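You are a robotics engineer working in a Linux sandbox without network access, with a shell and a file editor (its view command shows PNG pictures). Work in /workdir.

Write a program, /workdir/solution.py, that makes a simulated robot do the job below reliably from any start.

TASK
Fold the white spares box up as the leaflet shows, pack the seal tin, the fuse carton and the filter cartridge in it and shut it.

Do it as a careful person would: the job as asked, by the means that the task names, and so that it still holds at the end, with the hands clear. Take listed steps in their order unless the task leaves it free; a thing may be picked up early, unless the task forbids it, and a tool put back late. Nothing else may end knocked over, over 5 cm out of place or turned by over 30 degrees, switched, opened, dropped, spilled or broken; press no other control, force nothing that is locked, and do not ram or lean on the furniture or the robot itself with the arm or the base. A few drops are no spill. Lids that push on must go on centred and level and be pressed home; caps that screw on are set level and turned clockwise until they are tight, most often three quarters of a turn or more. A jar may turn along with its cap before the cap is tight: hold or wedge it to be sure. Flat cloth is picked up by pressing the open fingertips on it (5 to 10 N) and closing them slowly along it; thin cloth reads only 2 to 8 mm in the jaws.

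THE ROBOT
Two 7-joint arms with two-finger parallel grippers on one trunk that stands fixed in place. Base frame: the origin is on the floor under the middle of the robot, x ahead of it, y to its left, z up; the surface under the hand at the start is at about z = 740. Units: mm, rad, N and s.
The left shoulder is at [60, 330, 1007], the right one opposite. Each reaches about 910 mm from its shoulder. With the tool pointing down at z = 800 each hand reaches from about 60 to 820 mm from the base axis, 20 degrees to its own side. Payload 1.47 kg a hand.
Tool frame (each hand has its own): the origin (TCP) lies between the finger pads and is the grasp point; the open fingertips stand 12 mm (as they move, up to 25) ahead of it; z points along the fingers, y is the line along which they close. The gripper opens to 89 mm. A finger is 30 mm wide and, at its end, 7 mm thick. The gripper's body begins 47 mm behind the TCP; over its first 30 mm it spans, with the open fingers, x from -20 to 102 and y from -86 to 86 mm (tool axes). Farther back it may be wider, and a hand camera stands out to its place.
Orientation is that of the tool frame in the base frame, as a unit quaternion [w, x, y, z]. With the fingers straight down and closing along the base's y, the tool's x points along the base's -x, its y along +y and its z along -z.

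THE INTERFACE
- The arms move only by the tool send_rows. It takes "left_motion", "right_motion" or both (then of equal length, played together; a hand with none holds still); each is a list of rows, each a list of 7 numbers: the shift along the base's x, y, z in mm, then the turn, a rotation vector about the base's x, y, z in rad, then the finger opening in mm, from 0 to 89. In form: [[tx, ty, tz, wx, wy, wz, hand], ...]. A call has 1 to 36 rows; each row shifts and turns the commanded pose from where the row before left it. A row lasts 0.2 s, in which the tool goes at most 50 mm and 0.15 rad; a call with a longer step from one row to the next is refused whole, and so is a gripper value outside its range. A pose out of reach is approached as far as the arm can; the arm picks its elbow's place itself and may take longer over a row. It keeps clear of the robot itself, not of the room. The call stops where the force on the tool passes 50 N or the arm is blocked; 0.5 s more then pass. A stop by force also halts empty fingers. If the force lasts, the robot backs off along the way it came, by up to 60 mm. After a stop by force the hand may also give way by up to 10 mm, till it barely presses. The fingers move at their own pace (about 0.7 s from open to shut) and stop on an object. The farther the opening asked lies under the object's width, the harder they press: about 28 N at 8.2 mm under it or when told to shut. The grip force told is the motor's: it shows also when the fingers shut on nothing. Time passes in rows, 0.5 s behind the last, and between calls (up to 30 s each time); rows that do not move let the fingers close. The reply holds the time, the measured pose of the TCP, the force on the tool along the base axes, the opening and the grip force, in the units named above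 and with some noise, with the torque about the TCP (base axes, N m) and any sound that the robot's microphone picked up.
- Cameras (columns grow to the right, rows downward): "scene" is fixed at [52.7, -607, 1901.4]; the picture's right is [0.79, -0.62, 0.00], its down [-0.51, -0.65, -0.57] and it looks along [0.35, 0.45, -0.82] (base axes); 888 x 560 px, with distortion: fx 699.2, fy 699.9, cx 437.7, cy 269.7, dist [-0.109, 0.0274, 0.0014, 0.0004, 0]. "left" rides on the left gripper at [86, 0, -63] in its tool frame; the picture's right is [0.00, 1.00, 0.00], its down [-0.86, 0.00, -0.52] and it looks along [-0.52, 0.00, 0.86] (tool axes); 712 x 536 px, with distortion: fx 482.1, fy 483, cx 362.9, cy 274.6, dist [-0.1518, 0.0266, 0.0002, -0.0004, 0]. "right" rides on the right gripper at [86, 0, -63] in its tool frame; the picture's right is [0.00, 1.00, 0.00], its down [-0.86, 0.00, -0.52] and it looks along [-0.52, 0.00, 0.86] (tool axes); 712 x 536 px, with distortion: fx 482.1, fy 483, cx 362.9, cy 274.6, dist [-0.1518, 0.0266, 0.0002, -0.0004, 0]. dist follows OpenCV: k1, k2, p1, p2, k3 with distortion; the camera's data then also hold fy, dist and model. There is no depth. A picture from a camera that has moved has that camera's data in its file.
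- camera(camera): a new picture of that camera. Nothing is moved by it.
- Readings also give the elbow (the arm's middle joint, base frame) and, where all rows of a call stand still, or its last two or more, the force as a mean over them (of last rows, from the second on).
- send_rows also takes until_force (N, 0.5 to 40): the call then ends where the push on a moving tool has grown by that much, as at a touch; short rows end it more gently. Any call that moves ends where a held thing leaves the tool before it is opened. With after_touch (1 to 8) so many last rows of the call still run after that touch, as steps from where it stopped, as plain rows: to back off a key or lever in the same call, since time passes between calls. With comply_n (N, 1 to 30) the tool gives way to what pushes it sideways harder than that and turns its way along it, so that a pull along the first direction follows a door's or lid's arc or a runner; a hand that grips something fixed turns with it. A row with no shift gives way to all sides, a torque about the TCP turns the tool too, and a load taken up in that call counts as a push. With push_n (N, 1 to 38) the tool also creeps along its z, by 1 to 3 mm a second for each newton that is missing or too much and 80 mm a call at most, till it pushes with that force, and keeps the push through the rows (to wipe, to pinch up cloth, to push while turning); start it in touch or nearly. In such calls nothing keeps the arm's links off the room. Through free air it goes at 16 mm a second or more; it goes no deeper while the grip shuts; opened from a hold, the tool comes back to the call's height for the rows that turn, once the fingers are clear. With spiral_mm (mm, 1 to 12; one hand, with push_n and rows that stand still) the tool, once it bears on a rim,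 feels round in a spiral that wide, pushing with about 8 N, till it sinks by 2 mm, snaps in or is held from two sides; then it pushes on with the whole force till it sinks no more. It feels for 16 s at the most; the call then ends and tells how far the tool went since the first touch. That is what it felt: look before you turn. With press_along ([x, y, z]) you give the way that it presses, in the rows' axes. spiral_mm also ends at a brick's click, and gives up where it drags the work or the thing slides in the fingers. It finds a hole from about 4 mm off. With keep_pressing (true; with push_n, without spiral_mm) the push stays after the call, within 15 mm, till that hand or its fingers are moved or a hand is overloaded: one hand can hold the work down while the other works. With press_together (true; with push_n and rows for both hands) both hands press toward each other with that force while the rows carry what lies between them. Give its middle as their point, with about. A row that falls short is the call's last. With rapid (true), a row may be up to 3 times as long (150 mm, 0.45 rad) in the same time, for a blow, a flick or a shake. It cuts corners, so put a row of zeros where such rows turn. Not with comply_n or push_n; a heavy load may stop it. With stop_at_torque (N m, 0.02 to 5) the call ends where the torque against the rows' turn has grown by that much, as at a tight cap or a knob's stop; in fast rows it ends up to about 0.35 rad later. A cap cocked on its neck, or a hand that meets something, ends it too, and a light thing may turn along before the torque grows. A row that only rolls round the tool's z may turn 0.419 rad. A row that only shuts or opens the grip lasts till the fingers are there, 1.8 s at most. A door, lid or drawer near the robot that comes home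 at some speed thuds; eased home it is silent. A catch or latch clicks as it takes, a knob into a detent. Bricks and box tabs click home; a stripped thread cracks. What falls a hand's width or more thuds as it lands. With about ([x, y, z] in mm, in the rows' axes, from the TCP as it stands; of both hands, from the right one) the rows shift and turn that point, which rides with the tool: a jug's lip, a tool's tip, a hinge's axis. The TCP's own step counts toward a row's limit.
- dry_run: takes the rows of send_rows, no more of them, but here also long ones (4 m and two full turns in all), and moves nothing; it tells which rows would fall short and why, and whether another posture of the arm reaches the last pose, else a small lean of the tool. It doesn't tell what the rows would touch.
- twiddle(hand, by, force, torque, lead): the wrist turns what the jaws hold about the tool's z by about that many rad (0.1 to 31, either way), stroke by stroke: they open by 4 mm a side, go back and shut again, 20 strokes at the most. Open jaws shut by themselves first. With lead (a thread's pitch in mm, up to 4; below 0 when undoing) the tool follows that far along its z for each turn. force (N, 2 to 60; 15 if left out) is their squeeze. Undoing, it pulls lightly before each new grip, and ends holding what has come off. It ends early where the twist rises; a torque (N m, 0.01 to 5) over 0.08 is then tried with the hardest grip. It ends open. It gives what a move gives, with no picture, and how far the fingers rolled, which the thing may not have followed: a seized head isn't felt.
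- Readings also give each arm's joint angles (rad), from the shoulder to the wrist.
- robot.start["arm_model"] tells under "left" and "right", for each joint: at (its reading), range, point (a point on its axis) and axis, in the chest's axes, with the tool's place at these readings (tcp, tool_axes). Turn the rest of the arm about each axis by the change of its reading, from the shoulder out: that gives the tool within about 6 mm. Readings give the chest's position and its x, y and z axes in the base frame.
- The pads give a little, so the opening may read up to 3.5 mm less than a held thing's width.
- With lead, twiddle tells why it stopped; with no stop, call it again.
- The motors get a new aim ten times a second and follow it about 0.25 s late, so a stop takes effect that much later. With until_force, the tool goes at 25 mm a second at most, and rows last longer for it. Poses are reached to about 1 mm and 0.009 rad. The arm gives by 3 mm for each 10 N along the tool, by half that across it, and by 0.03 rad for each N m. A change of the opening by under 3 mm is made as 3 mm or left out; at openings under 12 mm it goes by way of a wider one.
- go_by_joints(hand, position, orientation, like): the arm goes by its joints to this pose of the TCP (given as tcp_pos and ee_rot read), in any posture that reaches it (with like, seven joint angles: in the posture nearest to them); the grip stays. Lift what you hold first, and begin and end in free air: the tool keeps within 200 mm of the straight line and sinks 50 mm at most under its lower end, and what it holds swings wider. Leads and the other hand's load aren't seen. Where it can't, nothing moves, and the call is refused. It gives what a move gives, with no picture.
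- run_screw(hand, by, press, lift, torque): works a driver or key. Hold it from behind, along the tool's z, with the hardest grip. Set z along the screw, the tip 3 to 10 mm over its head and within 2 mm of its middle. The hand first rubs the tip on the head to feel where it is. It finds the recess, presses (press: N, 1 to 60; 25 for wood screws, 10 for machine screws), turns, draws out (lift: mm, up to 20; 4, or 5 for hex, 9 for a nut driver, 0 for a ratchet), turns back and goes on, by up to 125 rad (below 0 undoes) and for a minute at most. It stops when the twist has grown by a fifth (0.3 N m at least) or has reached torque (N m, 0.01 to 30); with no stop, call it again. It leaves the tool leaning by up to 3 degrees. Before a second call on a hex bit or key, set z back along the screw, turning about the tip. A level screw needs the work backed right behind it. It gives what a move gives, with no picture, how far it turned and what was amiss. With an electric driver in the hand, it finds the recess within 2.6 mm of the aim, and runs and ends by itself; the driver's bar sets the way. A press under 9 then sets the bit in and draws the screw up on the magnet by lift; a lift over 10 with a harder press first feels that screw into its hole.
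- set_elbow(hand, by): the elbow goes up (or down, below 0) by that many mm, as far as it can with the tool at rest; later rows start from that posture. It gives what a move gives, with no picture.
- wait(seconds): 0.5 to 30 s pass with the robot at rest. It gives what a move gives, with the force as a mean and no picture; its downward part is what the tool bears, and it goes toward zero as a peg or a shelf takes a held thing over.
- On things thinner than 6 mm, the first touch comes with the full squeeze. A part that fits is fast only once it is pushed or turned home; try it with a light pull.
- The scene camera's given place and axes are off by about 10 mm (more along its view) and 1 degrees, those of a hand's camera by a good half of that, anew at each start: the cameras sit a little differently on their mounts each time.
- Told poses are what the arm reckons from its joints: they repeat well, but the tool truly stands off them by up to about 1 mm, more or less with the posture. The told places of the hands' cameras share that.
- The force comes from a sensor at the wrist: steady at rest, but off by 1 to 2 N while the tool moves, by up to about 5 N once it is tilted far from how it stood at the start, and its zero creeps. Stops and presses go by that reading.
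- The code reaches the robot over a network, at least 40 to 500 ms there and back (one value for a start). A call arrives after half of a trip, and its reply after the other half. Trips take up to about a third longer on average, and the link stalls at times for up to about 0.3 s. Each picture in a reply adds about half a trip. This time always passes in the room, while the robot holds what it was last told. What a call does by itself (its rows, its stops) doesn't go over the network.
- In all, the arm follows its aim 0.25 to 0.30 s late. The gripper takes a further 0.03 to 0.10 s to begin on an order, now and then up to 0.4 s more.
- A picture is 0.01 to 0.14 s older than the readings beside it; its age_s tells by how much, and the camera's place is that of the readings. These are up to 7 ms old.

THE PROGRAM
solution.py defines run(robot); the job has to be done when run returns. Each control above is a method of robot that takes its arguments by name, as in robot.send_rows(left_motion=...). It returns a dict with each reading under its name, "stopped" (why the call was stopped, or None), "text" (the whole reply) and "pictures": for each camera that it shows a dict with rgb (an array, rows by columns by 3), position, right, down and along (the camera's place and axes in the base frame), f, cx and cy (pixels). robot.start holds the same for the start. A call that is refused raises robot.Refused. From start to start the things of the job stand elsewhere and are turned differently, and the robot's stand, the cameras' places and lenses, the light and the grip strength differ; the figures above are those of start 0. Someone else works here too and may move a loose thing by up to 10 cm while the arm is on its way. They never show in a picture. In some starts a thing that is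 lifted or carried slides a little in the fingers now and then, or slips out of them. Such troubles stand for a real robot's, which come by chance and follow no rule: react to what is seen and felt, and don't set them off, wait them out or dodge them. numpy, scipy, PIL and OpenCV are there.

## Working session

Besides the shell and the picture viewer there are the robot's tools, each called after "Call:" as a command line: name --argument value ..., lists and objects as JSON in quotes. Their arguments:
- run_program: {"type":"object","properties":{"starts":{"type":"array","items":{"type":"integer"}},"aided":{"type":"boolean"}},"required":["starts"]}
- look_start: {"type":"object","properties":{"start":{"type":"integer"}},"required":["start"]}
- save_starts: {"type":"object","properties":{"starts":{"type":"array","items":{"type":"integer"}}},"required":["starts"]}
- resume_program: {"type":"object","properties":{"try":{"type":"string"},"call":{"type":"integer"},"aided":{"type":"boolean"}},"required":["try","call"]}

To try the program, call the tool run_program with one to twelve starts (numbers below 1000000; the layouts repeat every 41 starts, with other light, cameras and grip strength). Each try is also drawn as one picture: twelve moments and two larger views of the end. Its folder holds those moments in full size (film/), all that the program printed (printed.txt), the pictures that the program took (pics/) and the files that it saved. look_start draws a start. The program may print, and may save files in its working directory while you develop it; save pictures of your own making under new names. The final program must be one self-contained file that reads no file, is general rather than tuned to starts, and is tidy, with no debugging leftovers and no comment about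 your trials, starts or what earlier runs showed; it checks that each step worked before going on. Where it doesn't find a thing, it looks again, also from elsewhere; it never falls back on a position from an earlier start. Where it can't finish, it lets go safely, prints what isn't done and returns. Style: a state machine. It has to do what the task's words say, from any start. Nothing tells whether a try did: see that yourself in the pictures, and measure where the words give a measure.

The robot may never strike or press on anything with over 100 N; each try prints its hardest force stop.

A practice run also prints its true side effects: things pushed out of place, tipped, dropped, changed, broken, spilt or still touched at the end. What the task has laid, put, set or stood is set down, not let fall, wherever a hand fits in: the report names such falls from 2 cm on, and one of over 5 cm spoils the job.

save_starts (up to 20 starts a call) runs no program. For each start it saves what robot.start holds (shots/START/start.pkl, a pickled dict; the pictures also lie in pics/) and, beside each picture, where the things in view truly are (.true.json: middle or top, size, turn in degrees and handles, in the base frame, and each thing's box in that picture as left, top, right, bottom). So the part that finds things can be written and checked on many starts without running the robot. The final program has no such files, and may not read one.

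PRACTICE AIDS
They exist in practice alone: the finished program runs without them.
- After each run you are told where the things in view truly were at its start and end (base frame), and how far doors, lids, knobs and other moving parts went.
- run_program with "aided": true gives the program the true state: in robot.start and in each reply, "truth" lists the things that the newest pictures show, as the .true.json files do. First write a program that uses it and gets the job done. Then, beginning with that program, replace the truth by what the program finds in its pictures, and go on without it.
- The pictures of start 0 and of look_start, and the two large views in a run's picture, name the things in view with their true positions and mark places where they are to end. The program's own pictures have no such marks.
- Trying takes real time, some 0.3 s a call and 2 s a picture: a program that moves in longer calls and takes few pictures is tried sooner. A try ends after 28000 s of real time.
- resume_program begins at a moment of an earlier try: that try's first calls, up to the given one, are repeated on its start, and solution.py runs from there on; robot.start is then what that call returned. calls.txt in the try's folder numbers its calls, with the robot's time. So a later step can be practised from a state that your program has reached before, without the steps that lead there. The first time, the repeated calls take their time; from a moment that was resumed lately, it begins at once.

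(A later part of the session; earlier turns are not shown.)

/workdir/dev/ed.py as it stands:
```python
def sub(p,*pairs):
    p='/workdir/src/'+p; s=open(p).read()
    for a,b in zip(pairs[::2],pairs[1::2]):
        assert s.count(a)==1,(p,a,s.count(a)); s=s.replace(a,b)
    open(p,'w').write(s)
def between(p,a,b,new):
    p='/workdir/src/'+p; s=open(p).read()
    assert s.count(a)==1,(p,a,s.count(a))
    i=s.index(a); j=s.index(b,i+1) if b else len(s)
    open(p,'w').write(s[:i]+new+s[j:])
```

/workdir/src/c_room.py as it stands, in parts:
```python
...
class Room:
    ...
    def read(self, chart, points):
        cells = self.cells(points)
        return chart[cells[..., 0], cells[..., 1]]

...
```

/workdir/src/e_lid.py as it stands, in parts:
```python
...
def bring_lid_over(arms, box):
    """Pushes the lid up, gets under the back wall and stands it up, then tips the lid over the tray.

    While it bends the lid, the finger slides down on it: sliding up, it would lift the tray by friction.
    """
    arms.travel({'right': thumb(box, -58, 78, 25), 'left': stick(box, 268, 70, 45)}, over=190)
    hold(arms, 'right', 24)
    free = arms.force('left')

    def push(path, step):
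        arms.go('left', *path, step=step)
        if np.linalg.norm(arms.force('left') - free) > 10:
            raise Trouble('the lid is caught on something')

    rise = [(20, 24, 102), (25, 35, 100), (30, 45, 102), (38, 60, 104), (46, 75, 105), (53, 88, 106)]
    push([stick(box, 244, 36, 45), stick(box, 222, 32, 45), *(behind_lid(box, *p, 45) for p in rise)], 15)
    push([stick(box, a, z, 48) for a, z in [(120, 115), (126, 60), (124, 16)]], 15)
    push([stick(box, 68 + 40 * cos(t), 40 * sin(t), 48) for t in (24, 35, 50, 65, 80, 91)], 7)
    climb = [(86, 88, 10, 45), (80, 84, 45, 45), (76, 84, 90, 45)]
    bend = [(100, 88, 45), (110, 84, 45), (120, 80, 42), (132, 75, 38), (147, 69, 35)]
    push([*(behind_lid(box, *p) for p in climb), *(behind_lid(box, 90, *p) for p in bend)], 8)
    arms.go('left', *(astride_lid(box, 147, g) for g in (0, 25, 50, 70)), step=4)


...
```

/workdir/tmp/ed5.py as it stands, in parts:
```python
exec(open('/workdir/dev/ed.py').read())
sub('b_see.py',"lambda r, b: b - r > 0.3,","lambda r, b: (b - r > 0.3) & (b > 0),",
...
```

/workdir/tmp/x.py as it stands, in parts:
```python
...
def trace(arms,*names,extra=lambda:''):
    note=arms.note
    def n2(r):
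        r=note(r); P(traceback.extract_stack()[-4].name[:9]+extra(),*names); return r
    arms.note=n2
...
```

```bash
cd /workdir; cat > tmp/ed1.py <<'EOF'
exec(open('/workdir/dev/ed.py').read())
sub('e_lid.py',"[(120, 115), (126, 60), (124, 16)]","[(175, 82), (155, 25), (124, 16)]")
EOF
python tmp/ed1.py; cat > tmp/e.py <<'EOF'
@only
def e(self,arms,box):
    send=arms.send
    def slow(paths,**kw):
        if list(paths)==['left'] and 'push' in [f.name for f in traceback.extract_stack()]:
            for p in paths['left']: r=send({'left':[p]},**kw)
            return r
        return send(paths,**kw)
    arms.send=slow
    trace(arms,'back wall','lid')
    bring_lid_over(arms,box)
EOF
X="tmp/x.py tmp/e.py" python dev/res.py 107_start884 315 close_lid
```

```text
(no output)
```

Call:
resume_program --try "107_start884" --call 315 --aided true

```text
start 884: the program ran to its end; ended at 636 s after 16 calls; force stops 2, the hardest at 53 N; side effects: none; picture: runs/108_start884/film.png
truly, at the start (base frame, mm): white spares box middle [530.0, 202.0, 741.0], turned -86.0 degrees; seal tin middle [353.0, -115.0, 750.0], turned 120.0 degrees; white spares box inside top [532.0, 202.0, 743.0], turned -86.0 degrees; fuse carton middle [374.0, -40.0, 750.0], turned 7.0 degrees; filter cartridge middle [515.0, -2.0, 750.0], turned 157.0 degrees; white spares box wall top middle [410.0, 193.0, 741.0], turned to -0.0 degrees (shut 90.0, open 0.0); white spares box front wall middle [438.0, 195.0, 741.0], turned to -0.0 degrees (shut 90.0, open 0.0); white spares box inner wall middle [381.0, 191.0, 741.0], turned to -0.0 degrees (shut 90.0, open 0.0); white spares box left front ear middle [431.0, 302.0, 741.0], turned to -0.0 degrees (shut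 90.0, open 0.0); white spares box right front ear middle [446.0, 88.0, 741.0], turned to -0.0 degrees (shut 90.0, open 0.0); white spares box left side middle [523.0, 308.0, 741.0], turned to -0.0 degrees (shut 90.0, open 0.0); white spares box right side middle [538.0, 95.0, 741.0], turned to -0.0 degrees (shut 90.0, open 0.0); white spares box back wall middle [623.0, 208.0, 741.0], turned to -0.0 degrees (shut 90.0, open 0.0); white spares box left back ear middle [615.0, 315.0, 741.0], turned to 0.0 degrees (shut 90.0, open 0.0); worn seal middle [472.0, 438.0, 745.0], turned 90.0 degrees; white spares box right back ear middle [629.0, 101.0, 741.0], turned to 0.0 degrees (shut 90.0, open 0.0)
truly, at the end (base frame, mm): white spares box middle [464.0, -55.0, 741.0], turned 1.0 degrees; seal tin middle [431.0, -69.0, 753.0], turned 174.0 degrees; white spares box inside top [464.0, -53.0, 743.0], turned 1.0 degrees; fuse carton middle [464.0, -16.0, 753.0], turned 180.0 degrees; filter cartridge middle [500.0, -61.0, 753.0], turned -115.0 degrees; white spares box wall top middle [465.0, -118.0, 793.0], turned to 88.3 degrees (shut 90.0, open 0.0); white spares box lid flap middle [460.0, 167.0, 838.0], turned to 53.9 degrees (shut 90.0, open 0.0); white spares box inner wall middle [465.0, -115.0, 768.0], turned to 90.9 degrees (shut 90.0, open 0.0); white spares box front wall middle [465.0, -122.0, 767.0], turned to 89.4 degrees (shut 90.0, open 0.0); white spares box lid middle [461.0, 114.0, 784.0], turned to 21.6 degrees (shut 90.0, open 0.0); white spares box left front ear middle [412.0, -119.0, 767.0], turned to 89.6 degrees (shut 90.0, open 0.0); white spares box right front ear middle [517.0, -117.0, 767.0], turned to 89.6 degrees (shut 90.0, open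 0.0); white spares box right lid wing middle [535.0, 107.0, 802.0], turned to 98.7 degrees (shut 90.0, open 0.0); white spares box left side middle [382.0, -56.0, 767.0], turned to 89.2 degrees (shut 90.0, open 0.0); white spares box right side middle [545.0, -54.0, 767.0], turned to 90.1 degrees (shut 90.0, open 0.0); white spares box left lid wing middle [387.0, 105.0, 802.0], turned to 97.3 degrees (shut 90.0, open 0.0)
truly, parts that move: white spares box wall top turns from 90 (shut) to 0 (open) degrees: -0 at the start, -0 to 97.9 on the way, 88.3 at the end; white spares box front wall turns from 90 (shut) to 0 (open) degrees: -0 at the start, -0.1 to 90.5 on the way, 89.4 at the end; white spares box inner wall turns from 90 (shut) to 0 (open) degrees: -0 at the start, -0.1 to 109.9 on the way, 90.9 at the end; white spares box left front ear turns from 90 (shut) to 0 (open) degrees: -0 at the start, -25.7 to 153.7 on the way, 89.6 at the end; white spares box right front ear turns from 90 (shut) to 0 (open) degrees: -0 at the start, -24 to 155.2 on the way, 89.6 at the end; white spares box left side turns from 90 (shut) to 0 (open) degrees: -0 at the start, -0 to 146.4 on the way, 89.2 at the end; white spares box right side turns from 90 (shut) to 0 (open) degrees: -0 at the start, -0.1 to 145.8 on the way, 90.1 at the end; white spares box back wall turns from 90 (shut) to 0 (open) degrees: -0 at the start, -0.8 to 26.3 on the way, 3.4 at the end
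TROUBLE the arm was stopped stopped in row 4 (left hand): the force on the tool passed its limit at 53 N (the readings are from after the stop); the commanded pose is now the measured one
```

```bash
cd /workdir; cut -c1-200 runs/108_start884/dbg.txt
```

```text
#1 follow L=-0.0 |l 273.4,-0.5,65.1 f=-0,-1,0 w0.0 |r -71.8,0.0,71.7 f=-0,-2,1 w39.6 box -1.4,-1.0,-0.3 tilt 0 
#2 follow L=-0.0 |l 272.8,0.1,65.4 f=-0,-0,-0 w0.0 |r -72.2,-0.0,58.5 f=0,-1,1 w39.6 box -1.4,-1.0,-0.3 tilt 0 
#3 bring_lid L=-0.0 |l 272.8,0.5,65.6 f=-1,-0,-0 w0.0 |r -70.6,-1.2,51.2 f=-3,5,23 w41.6 box -1.4,-1.0,-0.3 tilt 0 
#4 bring_lid L=-0.0 |l 272.8,0.4,65.5 f=-1,-0,-0 w0.0 |r -71.8,-0.5,51.4 f=-0,1,23 w41.2 box -1.4,-1.0,-0.3 tilt 0 
#5 bring_lid L=-0.0 |l 272.8,0.4,65.5 f=-0,-1,-0 w0.0 |r -71.7,0.0,51.3 f=-0,-0,24 w41.2 box -1.4,-1.0,-0.3 tilt 0 
#6 follow L=-0.0 |l 248.1,1.1,30.9 f=-1,-0,-0 w0.0 |r -71.7,-0.1,51.3 f=0,-0,23 w41.2 box -1.4,-1.0,-0.3 tilt 0 
#7 follow L=-0.0 |l 226.3,1.0,27.6 f=0,-1,0 w0.0 |r -71.6,-0.1,51.3 f=0,-0,23 w41.2 box -1.4,-1.0,0.7 tilt 0 
#8 follow L=0.9 |l 216.2,0.5,48.2 f=0,1,0 w0.0 |r -71.7,0.0,51.3 f=0,-1,23 w41.2 box -1.4,-1.0,0.7 tilt 0 
#9 follow L=2.8 |l 201.6,-0.1,71.4 f=0,-0,-0 w0.0 |r -72.5,-0.2,51.2 f=-0,-1,23 w41.2 box -1.4,-1.0,0.7 tilt 1 
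#10 follow L=4.1 |l 187.7,0.4,92.5 f=-0,-0,-0 w0.0 |r -73.0,-0.2,51.2 f=-2,-0,24 w41.2 box -1.4,-1.0,0.7 tilt 1 
#11 follow L=6.2 |l 163.9,0.2,116.5 f=0,-1,-0 w0.0 |r -72.8,-0.2,51.2 f=-2,-1,23 w41.2 box -1.4,-1.0,0.7 tilt 2 
#12 follow L=8.7 |l 134.4,0.3,134.0 f=0,-0,-0 w0.0 |r -73.1,-0.2,51.3 f=-2,-1,23 w41.6 box -1.4,-1.0,0.7 tilt 2 
#13 follow L=9.0 |l 106.4,-0.1,142.6 f=1,-0,-0 w0.0 |r -73.0,-0.3,51.3 f=-2,-0,23 w41.6 box -1.4,-1.0,-0.3 tilt 2 
#14 follow L=3.4 |l 179.3,0.3,76.7 f=-0,-0,0 w0.0 |r -72.2,-0.5,51.0 f=-0,-1,23 w41.2 box -1.4,-2.0,-0.3 tilt 0 
   STOP #15 stopped in row 5 (left hand): the force on the tool passed its limit at 50 N (the readings ['bring_lid_over', 'push', 'slow']
#15 follow BW=3.4 L=47.4 |l 170.6,-2.9,41.6 f=2,1,2 w0.0 |r -72.7,-1.2,52.6 f=-1,-2,4 w39.6 box -3.4,-2.0,-0.3 tilt 0 
   STOP #16 stopped in row 4 (left hand): the force on the tool passed its limit at 53 N (the readings ['bring_lid_over', 'push', 'slow']
#16 follow BW=3.4 L=21.2 |l 155.6,-14.0,32.0 f=-0,-0,0 w0.0 |r -83.3,-7.1,57.1 f=1,-2,2 w39.6 box -57.3,-8.7,1.7 tilt 0 
```

View /workdir/runs/108_start884/film.png

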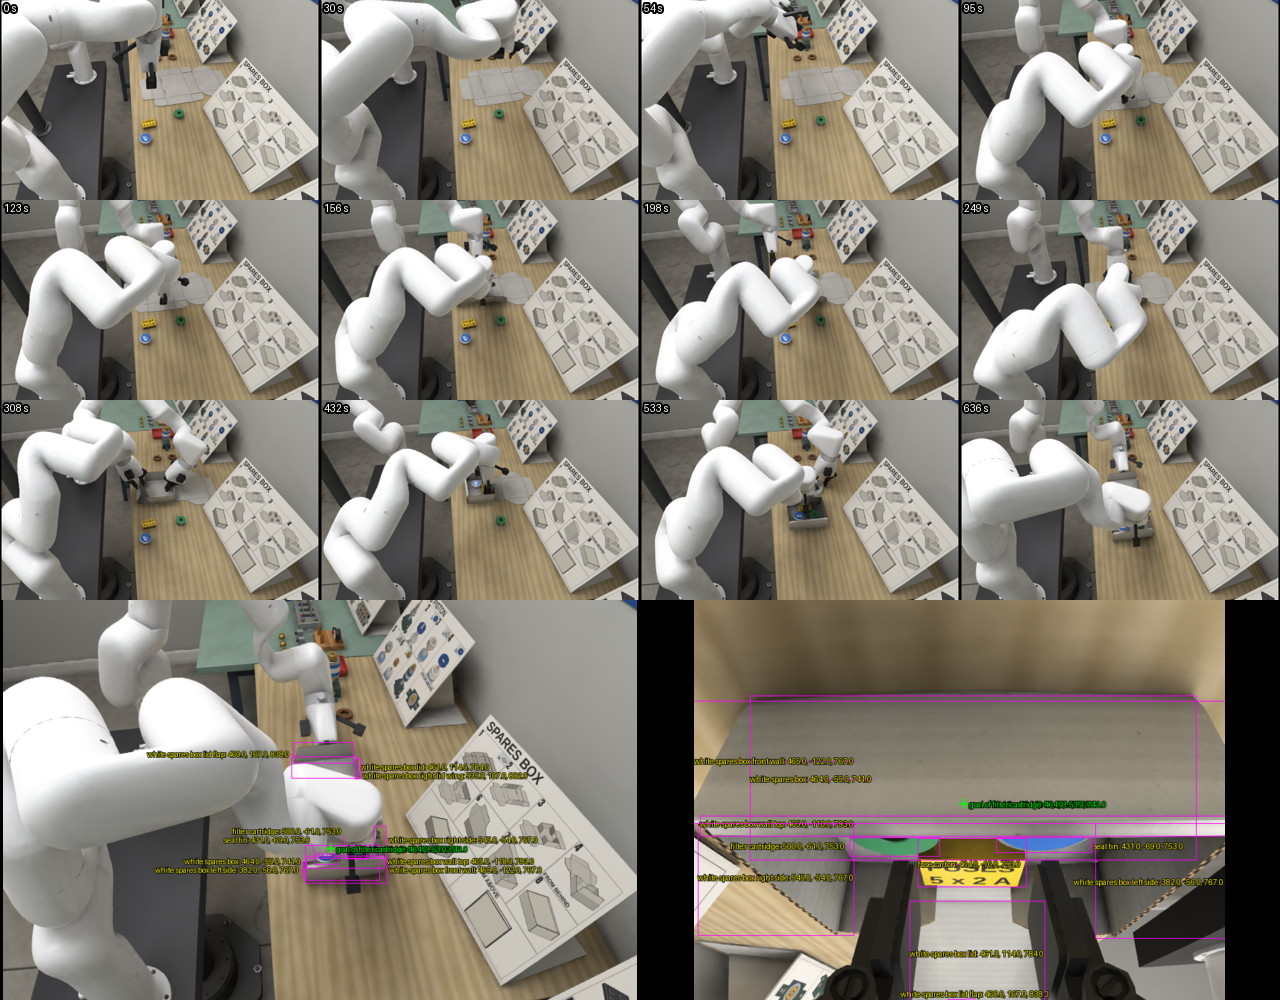

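```bash
cd /workdir && diff old/src_107/e_lid.py src/e_lid.py; for f in a_base b_see c_room d_fold f_job; do diff -q old/src_107/$f.py src/$f.py; done; wc -l src/*.py; cat dev/mk.sh
```

```text
107c107
<     push([stick(box, a, z, 48) for a, z in [(120, 115), (126, 60), (124, 16)]], 15)
---
>     push([stick(box, a, z, 48) for a, z in [(175, 82), (155, 25), (124, 16)]], 15)
  329 src/a_base.py
  256 src/b_see.py
  142 src/c_room.py
  227 src/d_fold.py
   50 src/dbg.py
  191 src/e_lid.py
  543 src/f_job.py
 1738 total
#!/bin/bash
# dev/mk.sh [clean | extra files]
cd /workdir
if [ "$1" = clean ]; then cat src/[a-f]_*.py > solution.py; else cat src/[a-f]_*.py src/dbg.py "$@" > solution.py; fi
python -m py_compile solution.py
```

```bash
cd /workdir && cat old/src_107/e_lid.py
```

```text
# ---------------------------------------------------------------- the lid
# The tray stands with its lid to the robot's left. The right hand holds it, the left one works the lid.

def wing(box, side):
    return Flap(HAND_AT[side] + ' wing', box.at(191, side * 75), box.L * side, 43.5, box.A, 172, lean=10)


def tuck(box):
    """It is creased only so far that it clears the table and still glides into the box."""
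    return Flap('tuck', box.at(237, 0), box.A, 42, -box.L, 100)


def over_lid(box):
    """Where the right hand holds while the wings and the tuck are creased."""
    return over_hold(box.at(135, 0), -box.A, 30, -box.A, 56)


def set_wing(arms, free):
    """Presses a folded wing flat for a moment, so that it comes to lean inward and passes inside the side wall."""
    bear_on(arms, 'left', -Z, 7.5, free)
    arms.wait(1.5)


def on_far_side(box, z, g):
    """Gripped there, the tray cannot tip up when its lid is raised."""
    return tip_at(box.at(5, -81.5, z + 3), axes(leaning(-box.A, 20), -box.A), g)


def pinch(arms, hand, pose, thickness):
    """Goes round a wall of the box with the fingers open, and grips it."""
    arms.go(hand, pose, step=12)
    arms.shift(hand, 0 * Z, 0, rest=3)
    still_pinched(arms, hand, thickness)


def still_pinched(arms, hand, thickness):
    if not thickness / 2 < arms.width(hand) < thickness + 4:
        raise Trouble('the card is not between the %s fingers' % hand)


def unpinch(arms, hand, away):
    arms.shift(hand, 0 * Z, 31, rest=1)
    arms.shift(hand, away, step=16)


def on_wing(box, t, g, back=0):
    """The hand round the near, inward leaning wing, when lid and back wall have swung up together by t degrees."""
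    swing, inward = turn(-box.L, t), turn(box.A, 7)
    R = swing @ inward @ axes(leaning(box.A, 45), box.A)
    point = box.at(66.5, 0, MID) + swing @ (box.A * 108 + box.L * 75 + inward @ Z * 21)
    return tip_at(point - R[:, 2] * back, R, 3)._replace(g=g)


def swing_lid(arms, box):
    """Creases the foot of the back wall, so that the lid comes to rest off the table."""
    pinch(arms, 'left', on_wing(box, 0, 30), CARD)
    arms.go('left', *(on_wing(box, t, 0) for t in (10, 20, 30, 40, 50, 58, 64, 55, 45, 35, 27)), step=12, swing=0.1)
    still_pinched(arms, 'left', CARD)
    unpinch(arms, 'left', -arms.aim['left'].R[:, 2] * 60)


def stick(box, a, z, lean, g=0):
    """The leading edge of the left hand's finger that faces the front wall, at this place."""
    R = axes(leaning(box.A, lean), -box.L)
    return tip_at(box.at(a, 0, z) + R[:, 1] * np.sign(R[:, 1] @ box.A) * 7, R, g, -box.A)


def behind_lid(box, wall, t, r, lean, g=0):
    """That fingertip on the outside of the lid, r from its crease, with back wall and lid raised to these angles."""
    a = 66.5 + 51 * cos(wall) + r * cos(t) + MID * sin(t)
    z = MID + 51 * sin(wall) + r * sin(t) - MID * cos(t)
    if t + lean < 90:
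        under = 119.5 - r
        a, z = a + under * (cos(t) - sin(lean)), z + under * (sin(t) - cos(lean))
    return stick(box, a, z, lean, g)


def astride_lid(box, t, g=70):
    """One finger on the lid, the other one backing the back wall."""
    return behind_lid(box, 90, t, np.interp(t, [147, 155], [56, 62.3]) / sin(t - 90), 35, g)


def thumb(box, a, z, lean):
    """The right hand's fingers at the front, with the inner edge of their tips at this place."""
    R = axes(leaning(-box.A, lean), -box.A)
    return tip_at(box.at(a, 0, z) + R[:, 0] * 15, R, 40)


def bring_lid_over(arms, box):
    """Pushes the lid up, gets under the back wall and stands it up, then tips the lid over the tray.

    While it bends the lid, the finger slides down on it: sliding up, it would lift the tray by friction.
    """
    arms.travel({'right': thumb(box, -58, 78, 25), 'left': stick(box, 268, 70, 45)}, over=190)
    hold(arms, 'right', 24)
    free = arms.force('left')

    def push(path, step):
        arms.go('left', *path, step=step)
        if np.linalg.norm(arms.force('left') - free) > 10:
            raise Trouble('the lid is caught on something')

    rise = [(20, 24, 102), (25, 35, 100), (30, 45, 102), (38, 60, 104), (46, 75, 105), (53, 88, 106)]
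    push([stick(box, 244, 36, 45), stick(box, 222, 32, 45), *(behind_lid(box, *p, 45) for p in rise)], 15)
    push([stick(box, a, z, 48) for a, z in [(120, 115), (126, 60), (124, 16)]], 15)
    push([stick(box, 68 + 40 * cos(t), 40 * sin(t), 48) for t in (24, 35, 50, 65, 80, 91)], 7)
    climb = [(86, 88, 10, 45), (80, 84, 45, 45), (76, 84, 90, 45)]
    bend = [(100, 88, 45), (110, 84, 45), (120, 80, 42), (132, 75, 38), (147, 69, 35)]
    push([*(behind_lid(box, *p) for p in climb), *(behind_lid(box, 90, *p) for p in bend)], 8)
    arms.go('left', *(astride_lid(box, 147, g) for g in (0, 25, 50, 70)), step=4)


def tuck_in(arms, box):
    """Bends the tuck back and lowers the lid, until the tuck's edge is behind the front wall."""
    arms.release('right', aside=-box.A * 14)
    arms.go('right', thumb(box, -112, 78, 25), thumb(box, -112, 115, 12), step=15)
    arms.go('left', astride_lid(box, 150), astride_lid(box, 155), step=8)
    bend = [(-76, 115), (-66.5, 95), (-62, 88), (-55, 83), (-47, 80)]
    arms.go('right', *(thumb(box, *p, 12) for p in bend), step=8)
    arms.follow({'left': [astride_lid(box, t) for t in (159, 163, 167)],
                 'right': [thumb(box, *p, 12) for p in [(-47, 72), (-48, 65), (-50, 60)]]}, step=4)
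    arms.go('right', thumb(box, -62, 62, 12), thumb(box, -80, 70, 12), thumb(box, -80, 100, 12), step=10)


def press_lid(arms, box):
    """Takes the lid nearly down and presses it home. Tells whether it came flush with the front wall."""
    arms.go('left', astride_lid(box, 172), astride_lid(box, 175), step=4)
    arms.go('right', thumb(box, -42, 100, 0), thumb(box, -42, 72, 0), step=15)
    flush = 12 < arms.lower('right', 24, 14, force=12, step=3) < 22
    arms.shift('left', Z * 30 + box.A * 30, step=8)
    arms.shift('right', Z * 10, step=3)
    arms.follow({hand: [moved(arms.aim[hand], Z * 130 + Y * 40 * OUTWARD[hand])] for hand in HANDS}, step=25)
    return flush


def shut_poses(box):
    """The poses in shutting that take the longest reach."""
    yield 'right', over_lid(box)
    yield 'right', on_far_side(box, 70, 32)
    yield 'right', thumb(box, -42, 100, 0)
    yield 'left', wing(box, -1).above()
    yield 'left', astride_lid(box, 167)


# ---------------------------------------------------------------- carrying and dragging

def over_spare(point, heading, width, z, g=None):
    """The hand upright, so that its tips stand z over the point once they have shut to this width."""
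    return tip_at(point + Z * z, axes(-Z, turn(Z, heading) @ X), width)._replace(g=width - 9 if g is None else g)


def finger_room(name, place, heading, others):
    """How far the open fingers round a spare stay from the points of other things."""
    inner = SPARES[name].width / 2 + 6
    fingers = np.vstack([patch(-15, 15, side * inner, side * (inner + 11), pitch=5) for side in (1, -1)])
    return gap(Place(*place.o[:2], heading).world(fingers), others)


def on_blank(middle, place, z):
    """Both hands' shut fingers over the flat blank at `place`, set so that they stand well when it is at `middle`."""
    poses = {}
    for hand in HANDS:
        point = middle.o + Y * 108 * OUTWARD[hand]
        reach = (point - SHOULDER[hand]) * (1, 1, 0)
        R = axes(leaning(-unit(reach), np.interp(np.linalg.norm(reach), [540, 700], [0, 20])), reach)
        poses[hand] = tip_at(place.world(middle.local(point)) + Z * z, place.R @ middle.R.T @ R, 0)
    return poses


def on_side_wall(side, box, z, g):
    return tip_at(box.at(0, side * 89, z), axes(leaning(box.L * side, 14), box.A), g)


def on_front_wall(box, z, g):
    return tip_at(box.at(-62.5, 0, z), axes(-Z, -box.L), g)


def slide(arms, way, touch):
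    """Presses the hands on the card where `touch` puts them, and leads it through these places."""
    first = touch(way[0], 0)
    free = {hand: arms.force(hand) for hand in first}
    for hand in first:
        hold(arms, hand, 10)
    offset = {hand: arms.aim[hand].p - pose.p for hand, pose in first.items()}
    arms.follow({hand: [moved(touch(place, 0)[hand], offset[hand]) for place in way[1:]] for hand in first},
                step=6, swing=0.06, push_n=10, press_along=DOWN)
    lag = {hand: (free[hand] - arms.force(hand)) * vec(1, 1, 0) / STIFFNESS for hand in first}
    arms.follow({hand: [moved(arms.aim[hand], lag[hand])] for hand in first})
    arms.release(*first)
```

```bash
cd /workdir && cp old/src_107/e_lid.py src/ && dev/mk.sh clean && python dev/unused.py; awk 'length>120' src/[a-f]_*.py; cat src/a_base.py
```

```text
unused local place_to_shut _deg
unused local place_to_shut _y
"""Folds the white spares box, packs the three spares into it and shuts it."""
import re
from collections import Counter, namedtuple
from contextlib import suppress
from functools import partial
from itertools import groupby, permutations, product, takewhile

import cv2
import numpy as np
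from scipy.ndimage import distance_transform_edt, gaussian_filter1d
from scipy.optimize import least_squares
from scipy.spatial import cKDTree
from scipy.spatial.transform import Rotation

# ---------------------------------------------------------------- geometry

X, Y, Z = np.eye(3)
DOWN = [0.0, 0.0, -1.0]
TABLE = 740.0
HANDS = ('left', 'right')
OUTWARD = {'left': 1, 'right': -1}
SHOULDER = {hand: np.array([60, 330 * OUTWARD[hand], 1007]) for hand in HANDS}
STIFFNESS = 1.6                         # N/mm, of a fingertip in contact

Pose = namedtuple('Pose', 'p R g')      # TCP, tool axes, finger opening


class Trouble(Exception):
    """A step did not work."""


class OutOfReach(Trouble):
    """A hand fell short of its way."""


def vec(*v):
    return np.array(v, float)


def unit(v):
    v = np.asarray(v, float)
    return v / np.linalg.norm(v)


def sin(deg):
    return np.sin(np.radians(deg))


def cos(deg):
    return np.cos(np.radians(deg))


def wrap(deg):
    return (deg + 180) % 360 - 180


def beyond(value, limit):
    return np.maximum(value - limit, 0)


def turn(axis, deg):
    return Rotation.from_rotvec(unit(axis) * np.radians(deg)).as_matrix()


def axes(z, x):
    """Axes with the given z, and x as near to the given one as can be."""
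    z = unit(z)
    x = unit(x - z * (x @ z))
    return np.column_stack([x, np.cross(z, x), z])


def leaning(toward, deg):
    """Finger direction of a hand whose wrist leans over that way."""
    return -toward * sin(deg) - Z * cos(deg)


def tip_ahead(g):
    """How far the fingertips stand ahead of the TCP at this opening."""
    return float(np.interp(g, [0, 10, 30, 50, 70, 89], [24.6, 25, 24.9, 22.8, 19, 12.1]))


def tip_of(pose, finger=None):
    """Point between the fingertips, or the pad's tip of the finger on the side `finger`."""
    across = 0 if finger is None else np.sign(pose.R[:, 1] @ finger) * pose.g / 2
    return pose.p + pose.R @ vec(0, across, tip_ahead(pose.g))


def tip_at(point, R, g, finger=None):
    """The pose that brings tip_of to this point."""
    return Pose(point - tip_of(Pose(np.zeros(3), R, g), finger), R, g)


def moved(pose, by, g=None):
    return Pose(pose.p + by, pose.R, pose.g if g is None else g)


def stretch(hand, pose):
    """Distance from shoulder to wrist that a pose takes; the arm spans from 170 to 649 mm."""
    arm = pose.p - 247 * pose.R[:, 2] - SHOULDER[hand]
    along = arm @ pose.R[:, 2]
    return np.hypot(along, np.sqrt(np.sum(arm * arm, axis=-1) - along ** 2) - 76)


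def hand_balls(pose):
    """Middles and radii of balls that cover a hand, its camera and its wrist."""
    finger = [(pose.g / 2 + 4, 8, 16), (pose.g / 2 + 8, -18, 18), (pose.g / 2.7 + 38, -50, 18), (25, -68, 32)]
    balls = np.array([*((0, side * y, z, radius) for side in (1, -1) for y, z, radius in finger),
                      *((0, 0, z, 46) for z in range(-100, -290, -45)),
                      (-44, 0, -97, 28), (60, 0, -103, 18), (89, 0, -80, 28)])
    return pose.p + balls[:, :3] @ pose.R.T, balls[:, 3]


def clearance(one, other):
    (p, r), (q, s) = hand_balls(one), hand_balls(other)
    return np.min(np.linalg.norm(p[:, None] - q, axis=-1) - r[:, None] - s)


class Place:
    """Where a thing lies. For the box: the middle of its base, A toward the lid, L to the left of that."""

    def __init__(self, x, y, deg):
        self.o, self.deg = vec(x, y, TABLE), deg
        self.R = turn(Z, deg)
        self.A, self.L = self.R[:, 0], self.R[:, 1]

    def at(self, a, l, z=0):
        return self.o + self.R @ vec(a, l, z)

    def world(self, points):
        return self.o + points @ self.R.T

    def local(self, points):
        return (points - self.o) @ self.R


# ---------------------------------------------------------------- arms

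class Arms:
    """Moves the hands along lists of poses and keeps what they were last told."""

    def __init__(self, robot):
        self.robot = robot
        self.read = dict(robot.start)
        self.aim, self.strain, self.floor, self.heard = {}, {}, {}, ''
        for hand in HANDS:
            self.aim[hand] = self.pose(hand)._replace(g=min(89.0, self.width(hand)))

    def pose(self, hand):
        w, x, y, z = self.read[hand + '_ee_rot']
        return Pose(vec(*self.read[hand + '_tcp_pos']), Rotation.from_quat([x, y, z, w]).as_matrix(),
                    self.width(hand))

    def width(self, hand):
        return self.read[hand + '_width']

    def force(self, hand):
        return vec(*self.read[hand + '_wrist_force'])

    def sync(self, hand):
        self.aim[hand] = self.pose(hand)._replace(g=self.aim[hand].g)

    def note(self, reply):
        self.read.update(reply)
        self.heard += str(reply.get('heard', ''))
        for hand in HANDS:
            if any(key.startswith(hand + ' hand out of reach') for key in reply):
                raise OutOfReach('the %s hand cannot reach there' % hand)
        return reply

    def wait(self, seconds):
        self.note(self.robot.wait(seconds=seconds))

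    def settle(self, hand, pose, like=(0.2, -0.5, 0.0, 2.2, -0.1, 0.9, 0.3)):
        """Goes to the pose in a posture like that: as a rule, elbow up and wrist in the middle of its range."""
        orientation = np.roll(Rotation.from_matrix(pose.R).as_quat(), 1).tolist()
        self.note(self.robot.go_by_joints(hand=hand, position=pose.p.tolist(), orientation=orientation, like=[*like]))
        self.sync(hand)

    def _stations(self, paths, step, swing):
        """The poses after each row, with equally many for both hands."""
        legs = max(len(path) for path in paths.values())
        paths = {h: [self.aim[h], *path] + [path[-1]] * (legs - len(path)) for h, path in paths.items()}
        out = {h: [] for h in paths}
        for i in range(legs):
            spin = {h: Rotation.from_matrix(p[i + 1].R @ p[i].R.T).as_rotvec() for h, p in paths.items()}
            rows = max(max(np.linalg.norm(p[i + 1].p - p[i].p) / step, np.linalg.norm(spin[h]) / swing)
                       for h, p in paths.items())
            rows = max(1, int(np.ceil(rows - 1e-6)))
            for h, p in paths.items():
                a, b = p[i], p[i + 1]
                for t in np.arange(1, rows + 1) / rows:
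                    R = Rotation.from_rotvec(spin[h] * t).as_matrix() @ a.R
                    out[h].append(Pose(a.p + (b.p - a.p) * t, R, a.g + (b.g - a.g) * t))
        return out

    @staticmethod
    def _rows(start, stations):
        return [[float(v) for v in (*(b.p - a.p), *Rotation.from_matrix(b.R @ a.R.T).as_rotvec(), b.g)]
                for a, b in zip([start, *stations], stations)]

    def send(self, paths, step=40, swing=0.14, rest=0, **options):
        """Plays the paths ({hand: poses}); gives the reason of a stop and what was left undone."""
        todo = self._stations(paths, step, swing)
        todo = {h: s + s[-1:] * rest for h, s in todo.items()}
        while any(todo.values()):
            rows = {h + '_motion': self._rows(self.aim[h], s[:36]) for h, s in todo.items()}
            why = self.note(self.robot.send_rows(**rows, **options))['stopped']
            if why:
                row = re.search(r'row (\d+)', why)
                done = int(row.group(1)) - 1 if row else 0
                for h, s in todo.items():
                    self.aim[h] = s[min(done, len(s) - 1)]
                    if "on the row's line" in why:
                        way = s[-1].p - s[0].p
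                        way = way / max(np.linalg.norm(way), 1e-6)
                        self.aim[h] = moved(self.aim[h], way * ((self.pose(h).p - self.aim[h].p) @ way))
                    else:
                        self.sync(h)
                return why, {h: s[done:] for h, s in todo.items()}
            for h, s in todo.items():
                self.aim[h] = s[:36][-1]
            todo = {h: s[36:] for h, s in todo.items()}
        return None, todo

    def follow(self, paths, **options):
        """Plays the paths to their end; a flap that slips off the fingers is no reason to stop."""
        for _ in range(6):
            why, paths = self.send(paths, **options)
            if why is None:
                return
            if 'left the tool' not in why:
                break
        raise Trouble('the arm was stopped ' + why)

    def go(self, hand, *path, **options):
        self.follow({hand: list(path)}, **options)

    def shift(self, hand, by, g=None, **options):
        self.go(hand, moved(self.aim[hand], by, g), **options)

    def lower(self, hand, depth, sure, force, step):
        """Creeps down until something is felt, and gives the depth reached. Above `sure` it tries again, harder."""
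        top, goal = self.pose(hand).p[2], moved(self.aim[hand], -Z * depth)
        for limit in (force, 2 * force):
            if top - self.pose(hand).p[2] < sure:
                self.send({hand: [goal]}, step=step, until_force=limit)
        return top - self.pose(hand).p[2]

    def press(self, hand, force):
        """Presses straight down, eases off what that drags sideways, and keeps on pressing until this hand is moved."""
        free, ease = self.force(hand), np.zeros(3)
        self.strain[hand] = -Z * force / STIFFNESS
        for rows, may_ease in ((4, True), (3, True), (3, False), (3, False)):
            stopped = self.note(self.robot.send_rows(
                **{hand + '_motion': [[*(ease / rows).tolist(), 0, 0, 0, float(self.aim[hand].g)]] * rows},
                push_n=force, keep_pressing=True, press_along=DOWN))['stopped']
            self.sync(hand)
            self.strain[hand] += ease
            felt = self.force(hand) - free
            ease = felt * vec(1, 1, 0) / STIFFNESS * (may_ease and np.hypot(*felt[:2]) > 2)
            if not stopped and not ease.any():
                return
        raise Trouble('the %s hand finds no hold' % hand)

    def release(self, *hands, aside=0):
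        """Takes presses back the way they were built up, so that nothing is dragged along."""
        paths = {h: [moved(self.aim[h], Z * 8 + aside - self.strain.pop(h))] for h in hands if h in self.strain}
        if paths:
            self.follow(paths, step=12)
        for hand in paths:
            self.sync(hand)

    @staticmethod
    def heading(hand, R):
        """Which way the camera side points, counted without a jump over the wrist's whole range."""
        upright = Rotation.align_vectors([-Z], [R[:, 2]])[0].apply(R[:, 0])
        shift = 25 * OUTWARD[hand]
        return wrap(np.degrees(np.arctan2(upright[1], upright[0])) + shift) - shift

    def route(self, hand, goal, over, wide):
        """Up to the height `over`, across in a bow that is so wide, and down to the goal."""
        start = self.aim[hand]
        a, b = (moved(p, Z * max(0, TABLE + over - tip_of(p)[2])) for p in (start, goal))
        first, last = self.heading(hand, a.R), self.heading(hand, b.R)
        path = [a]
        for t in (0.25, 0.5, 0.75):
            z = unit(a.R[:, 2] * (1 - t) + b.R[:, 2] * t)
            level = axes(-Z, turn(Z, first + (last - first) * t) @ X)
            R = Rotation.align_vectors([z], [-Z])[0].as_matrix() @ level
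            bow = vec(0, OUTWARD[hand], 0.5) * wide
            path.append(Pose(a.p + (b.p - a.p) * t + bow, R, a.g + (b.g - a.g) * t))
        return path + [b, goal]

    def risk(self, plan):
        """A cost that grows as the hands come near each other in these moves."""
        now, cost = dict(self.aim), 0
        for paths in plan:
            for poses in zip(*self._stations(paths, 30, 0.15).values()):
                now.update(zip(paths, poses))
                cost += beyond(22, clearance(*now.values())) ** 2
        return cost

    def travel(self, goals, over=90):
        """Takes the hands ({hand: pose}) through free air: together or in turn, whichever keeps them apart."""
        self.release(*goals)
        turns = [[list(goals)], *([[hand] for hand in order] for order in permutations(goals) if len(goals) > 1)]
        ways = list(product(turns, (0, 100)))
        while True:
            plans = [[{h: self.route(h, goals[h], over, wide) for h in hands} for hands in order]
                     for order, wide in ways]
            best = np.argmin([self.risk(plan) + 50 * rank for rank, plan in enumerate(plans)])
            try:
                for paths in plans[best]:
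                    self.follow(paths, step=48, swing=0.145)
                return
            except OutOfReach:
                del ways[best]
                if len(ways) < len(turns):
                    raise
            finally:
                for hand in goals:
                    self.sync(hand)

    def reach_round(self, goals):
        """Travels with the left elbow swung outward, so that the right wrist finds room beside that forearm."""
        high = moved(goals['left'], Z * 100)
        self.travel({**goals, 'left': high}, over=120)
        self.settle('left', high, (-0.2, 0.6, 0.7, 1.7, -0.4, 1.2, self.read['left_joint angles'][6]))
        self.go('left', goals['left'], step=25)
```

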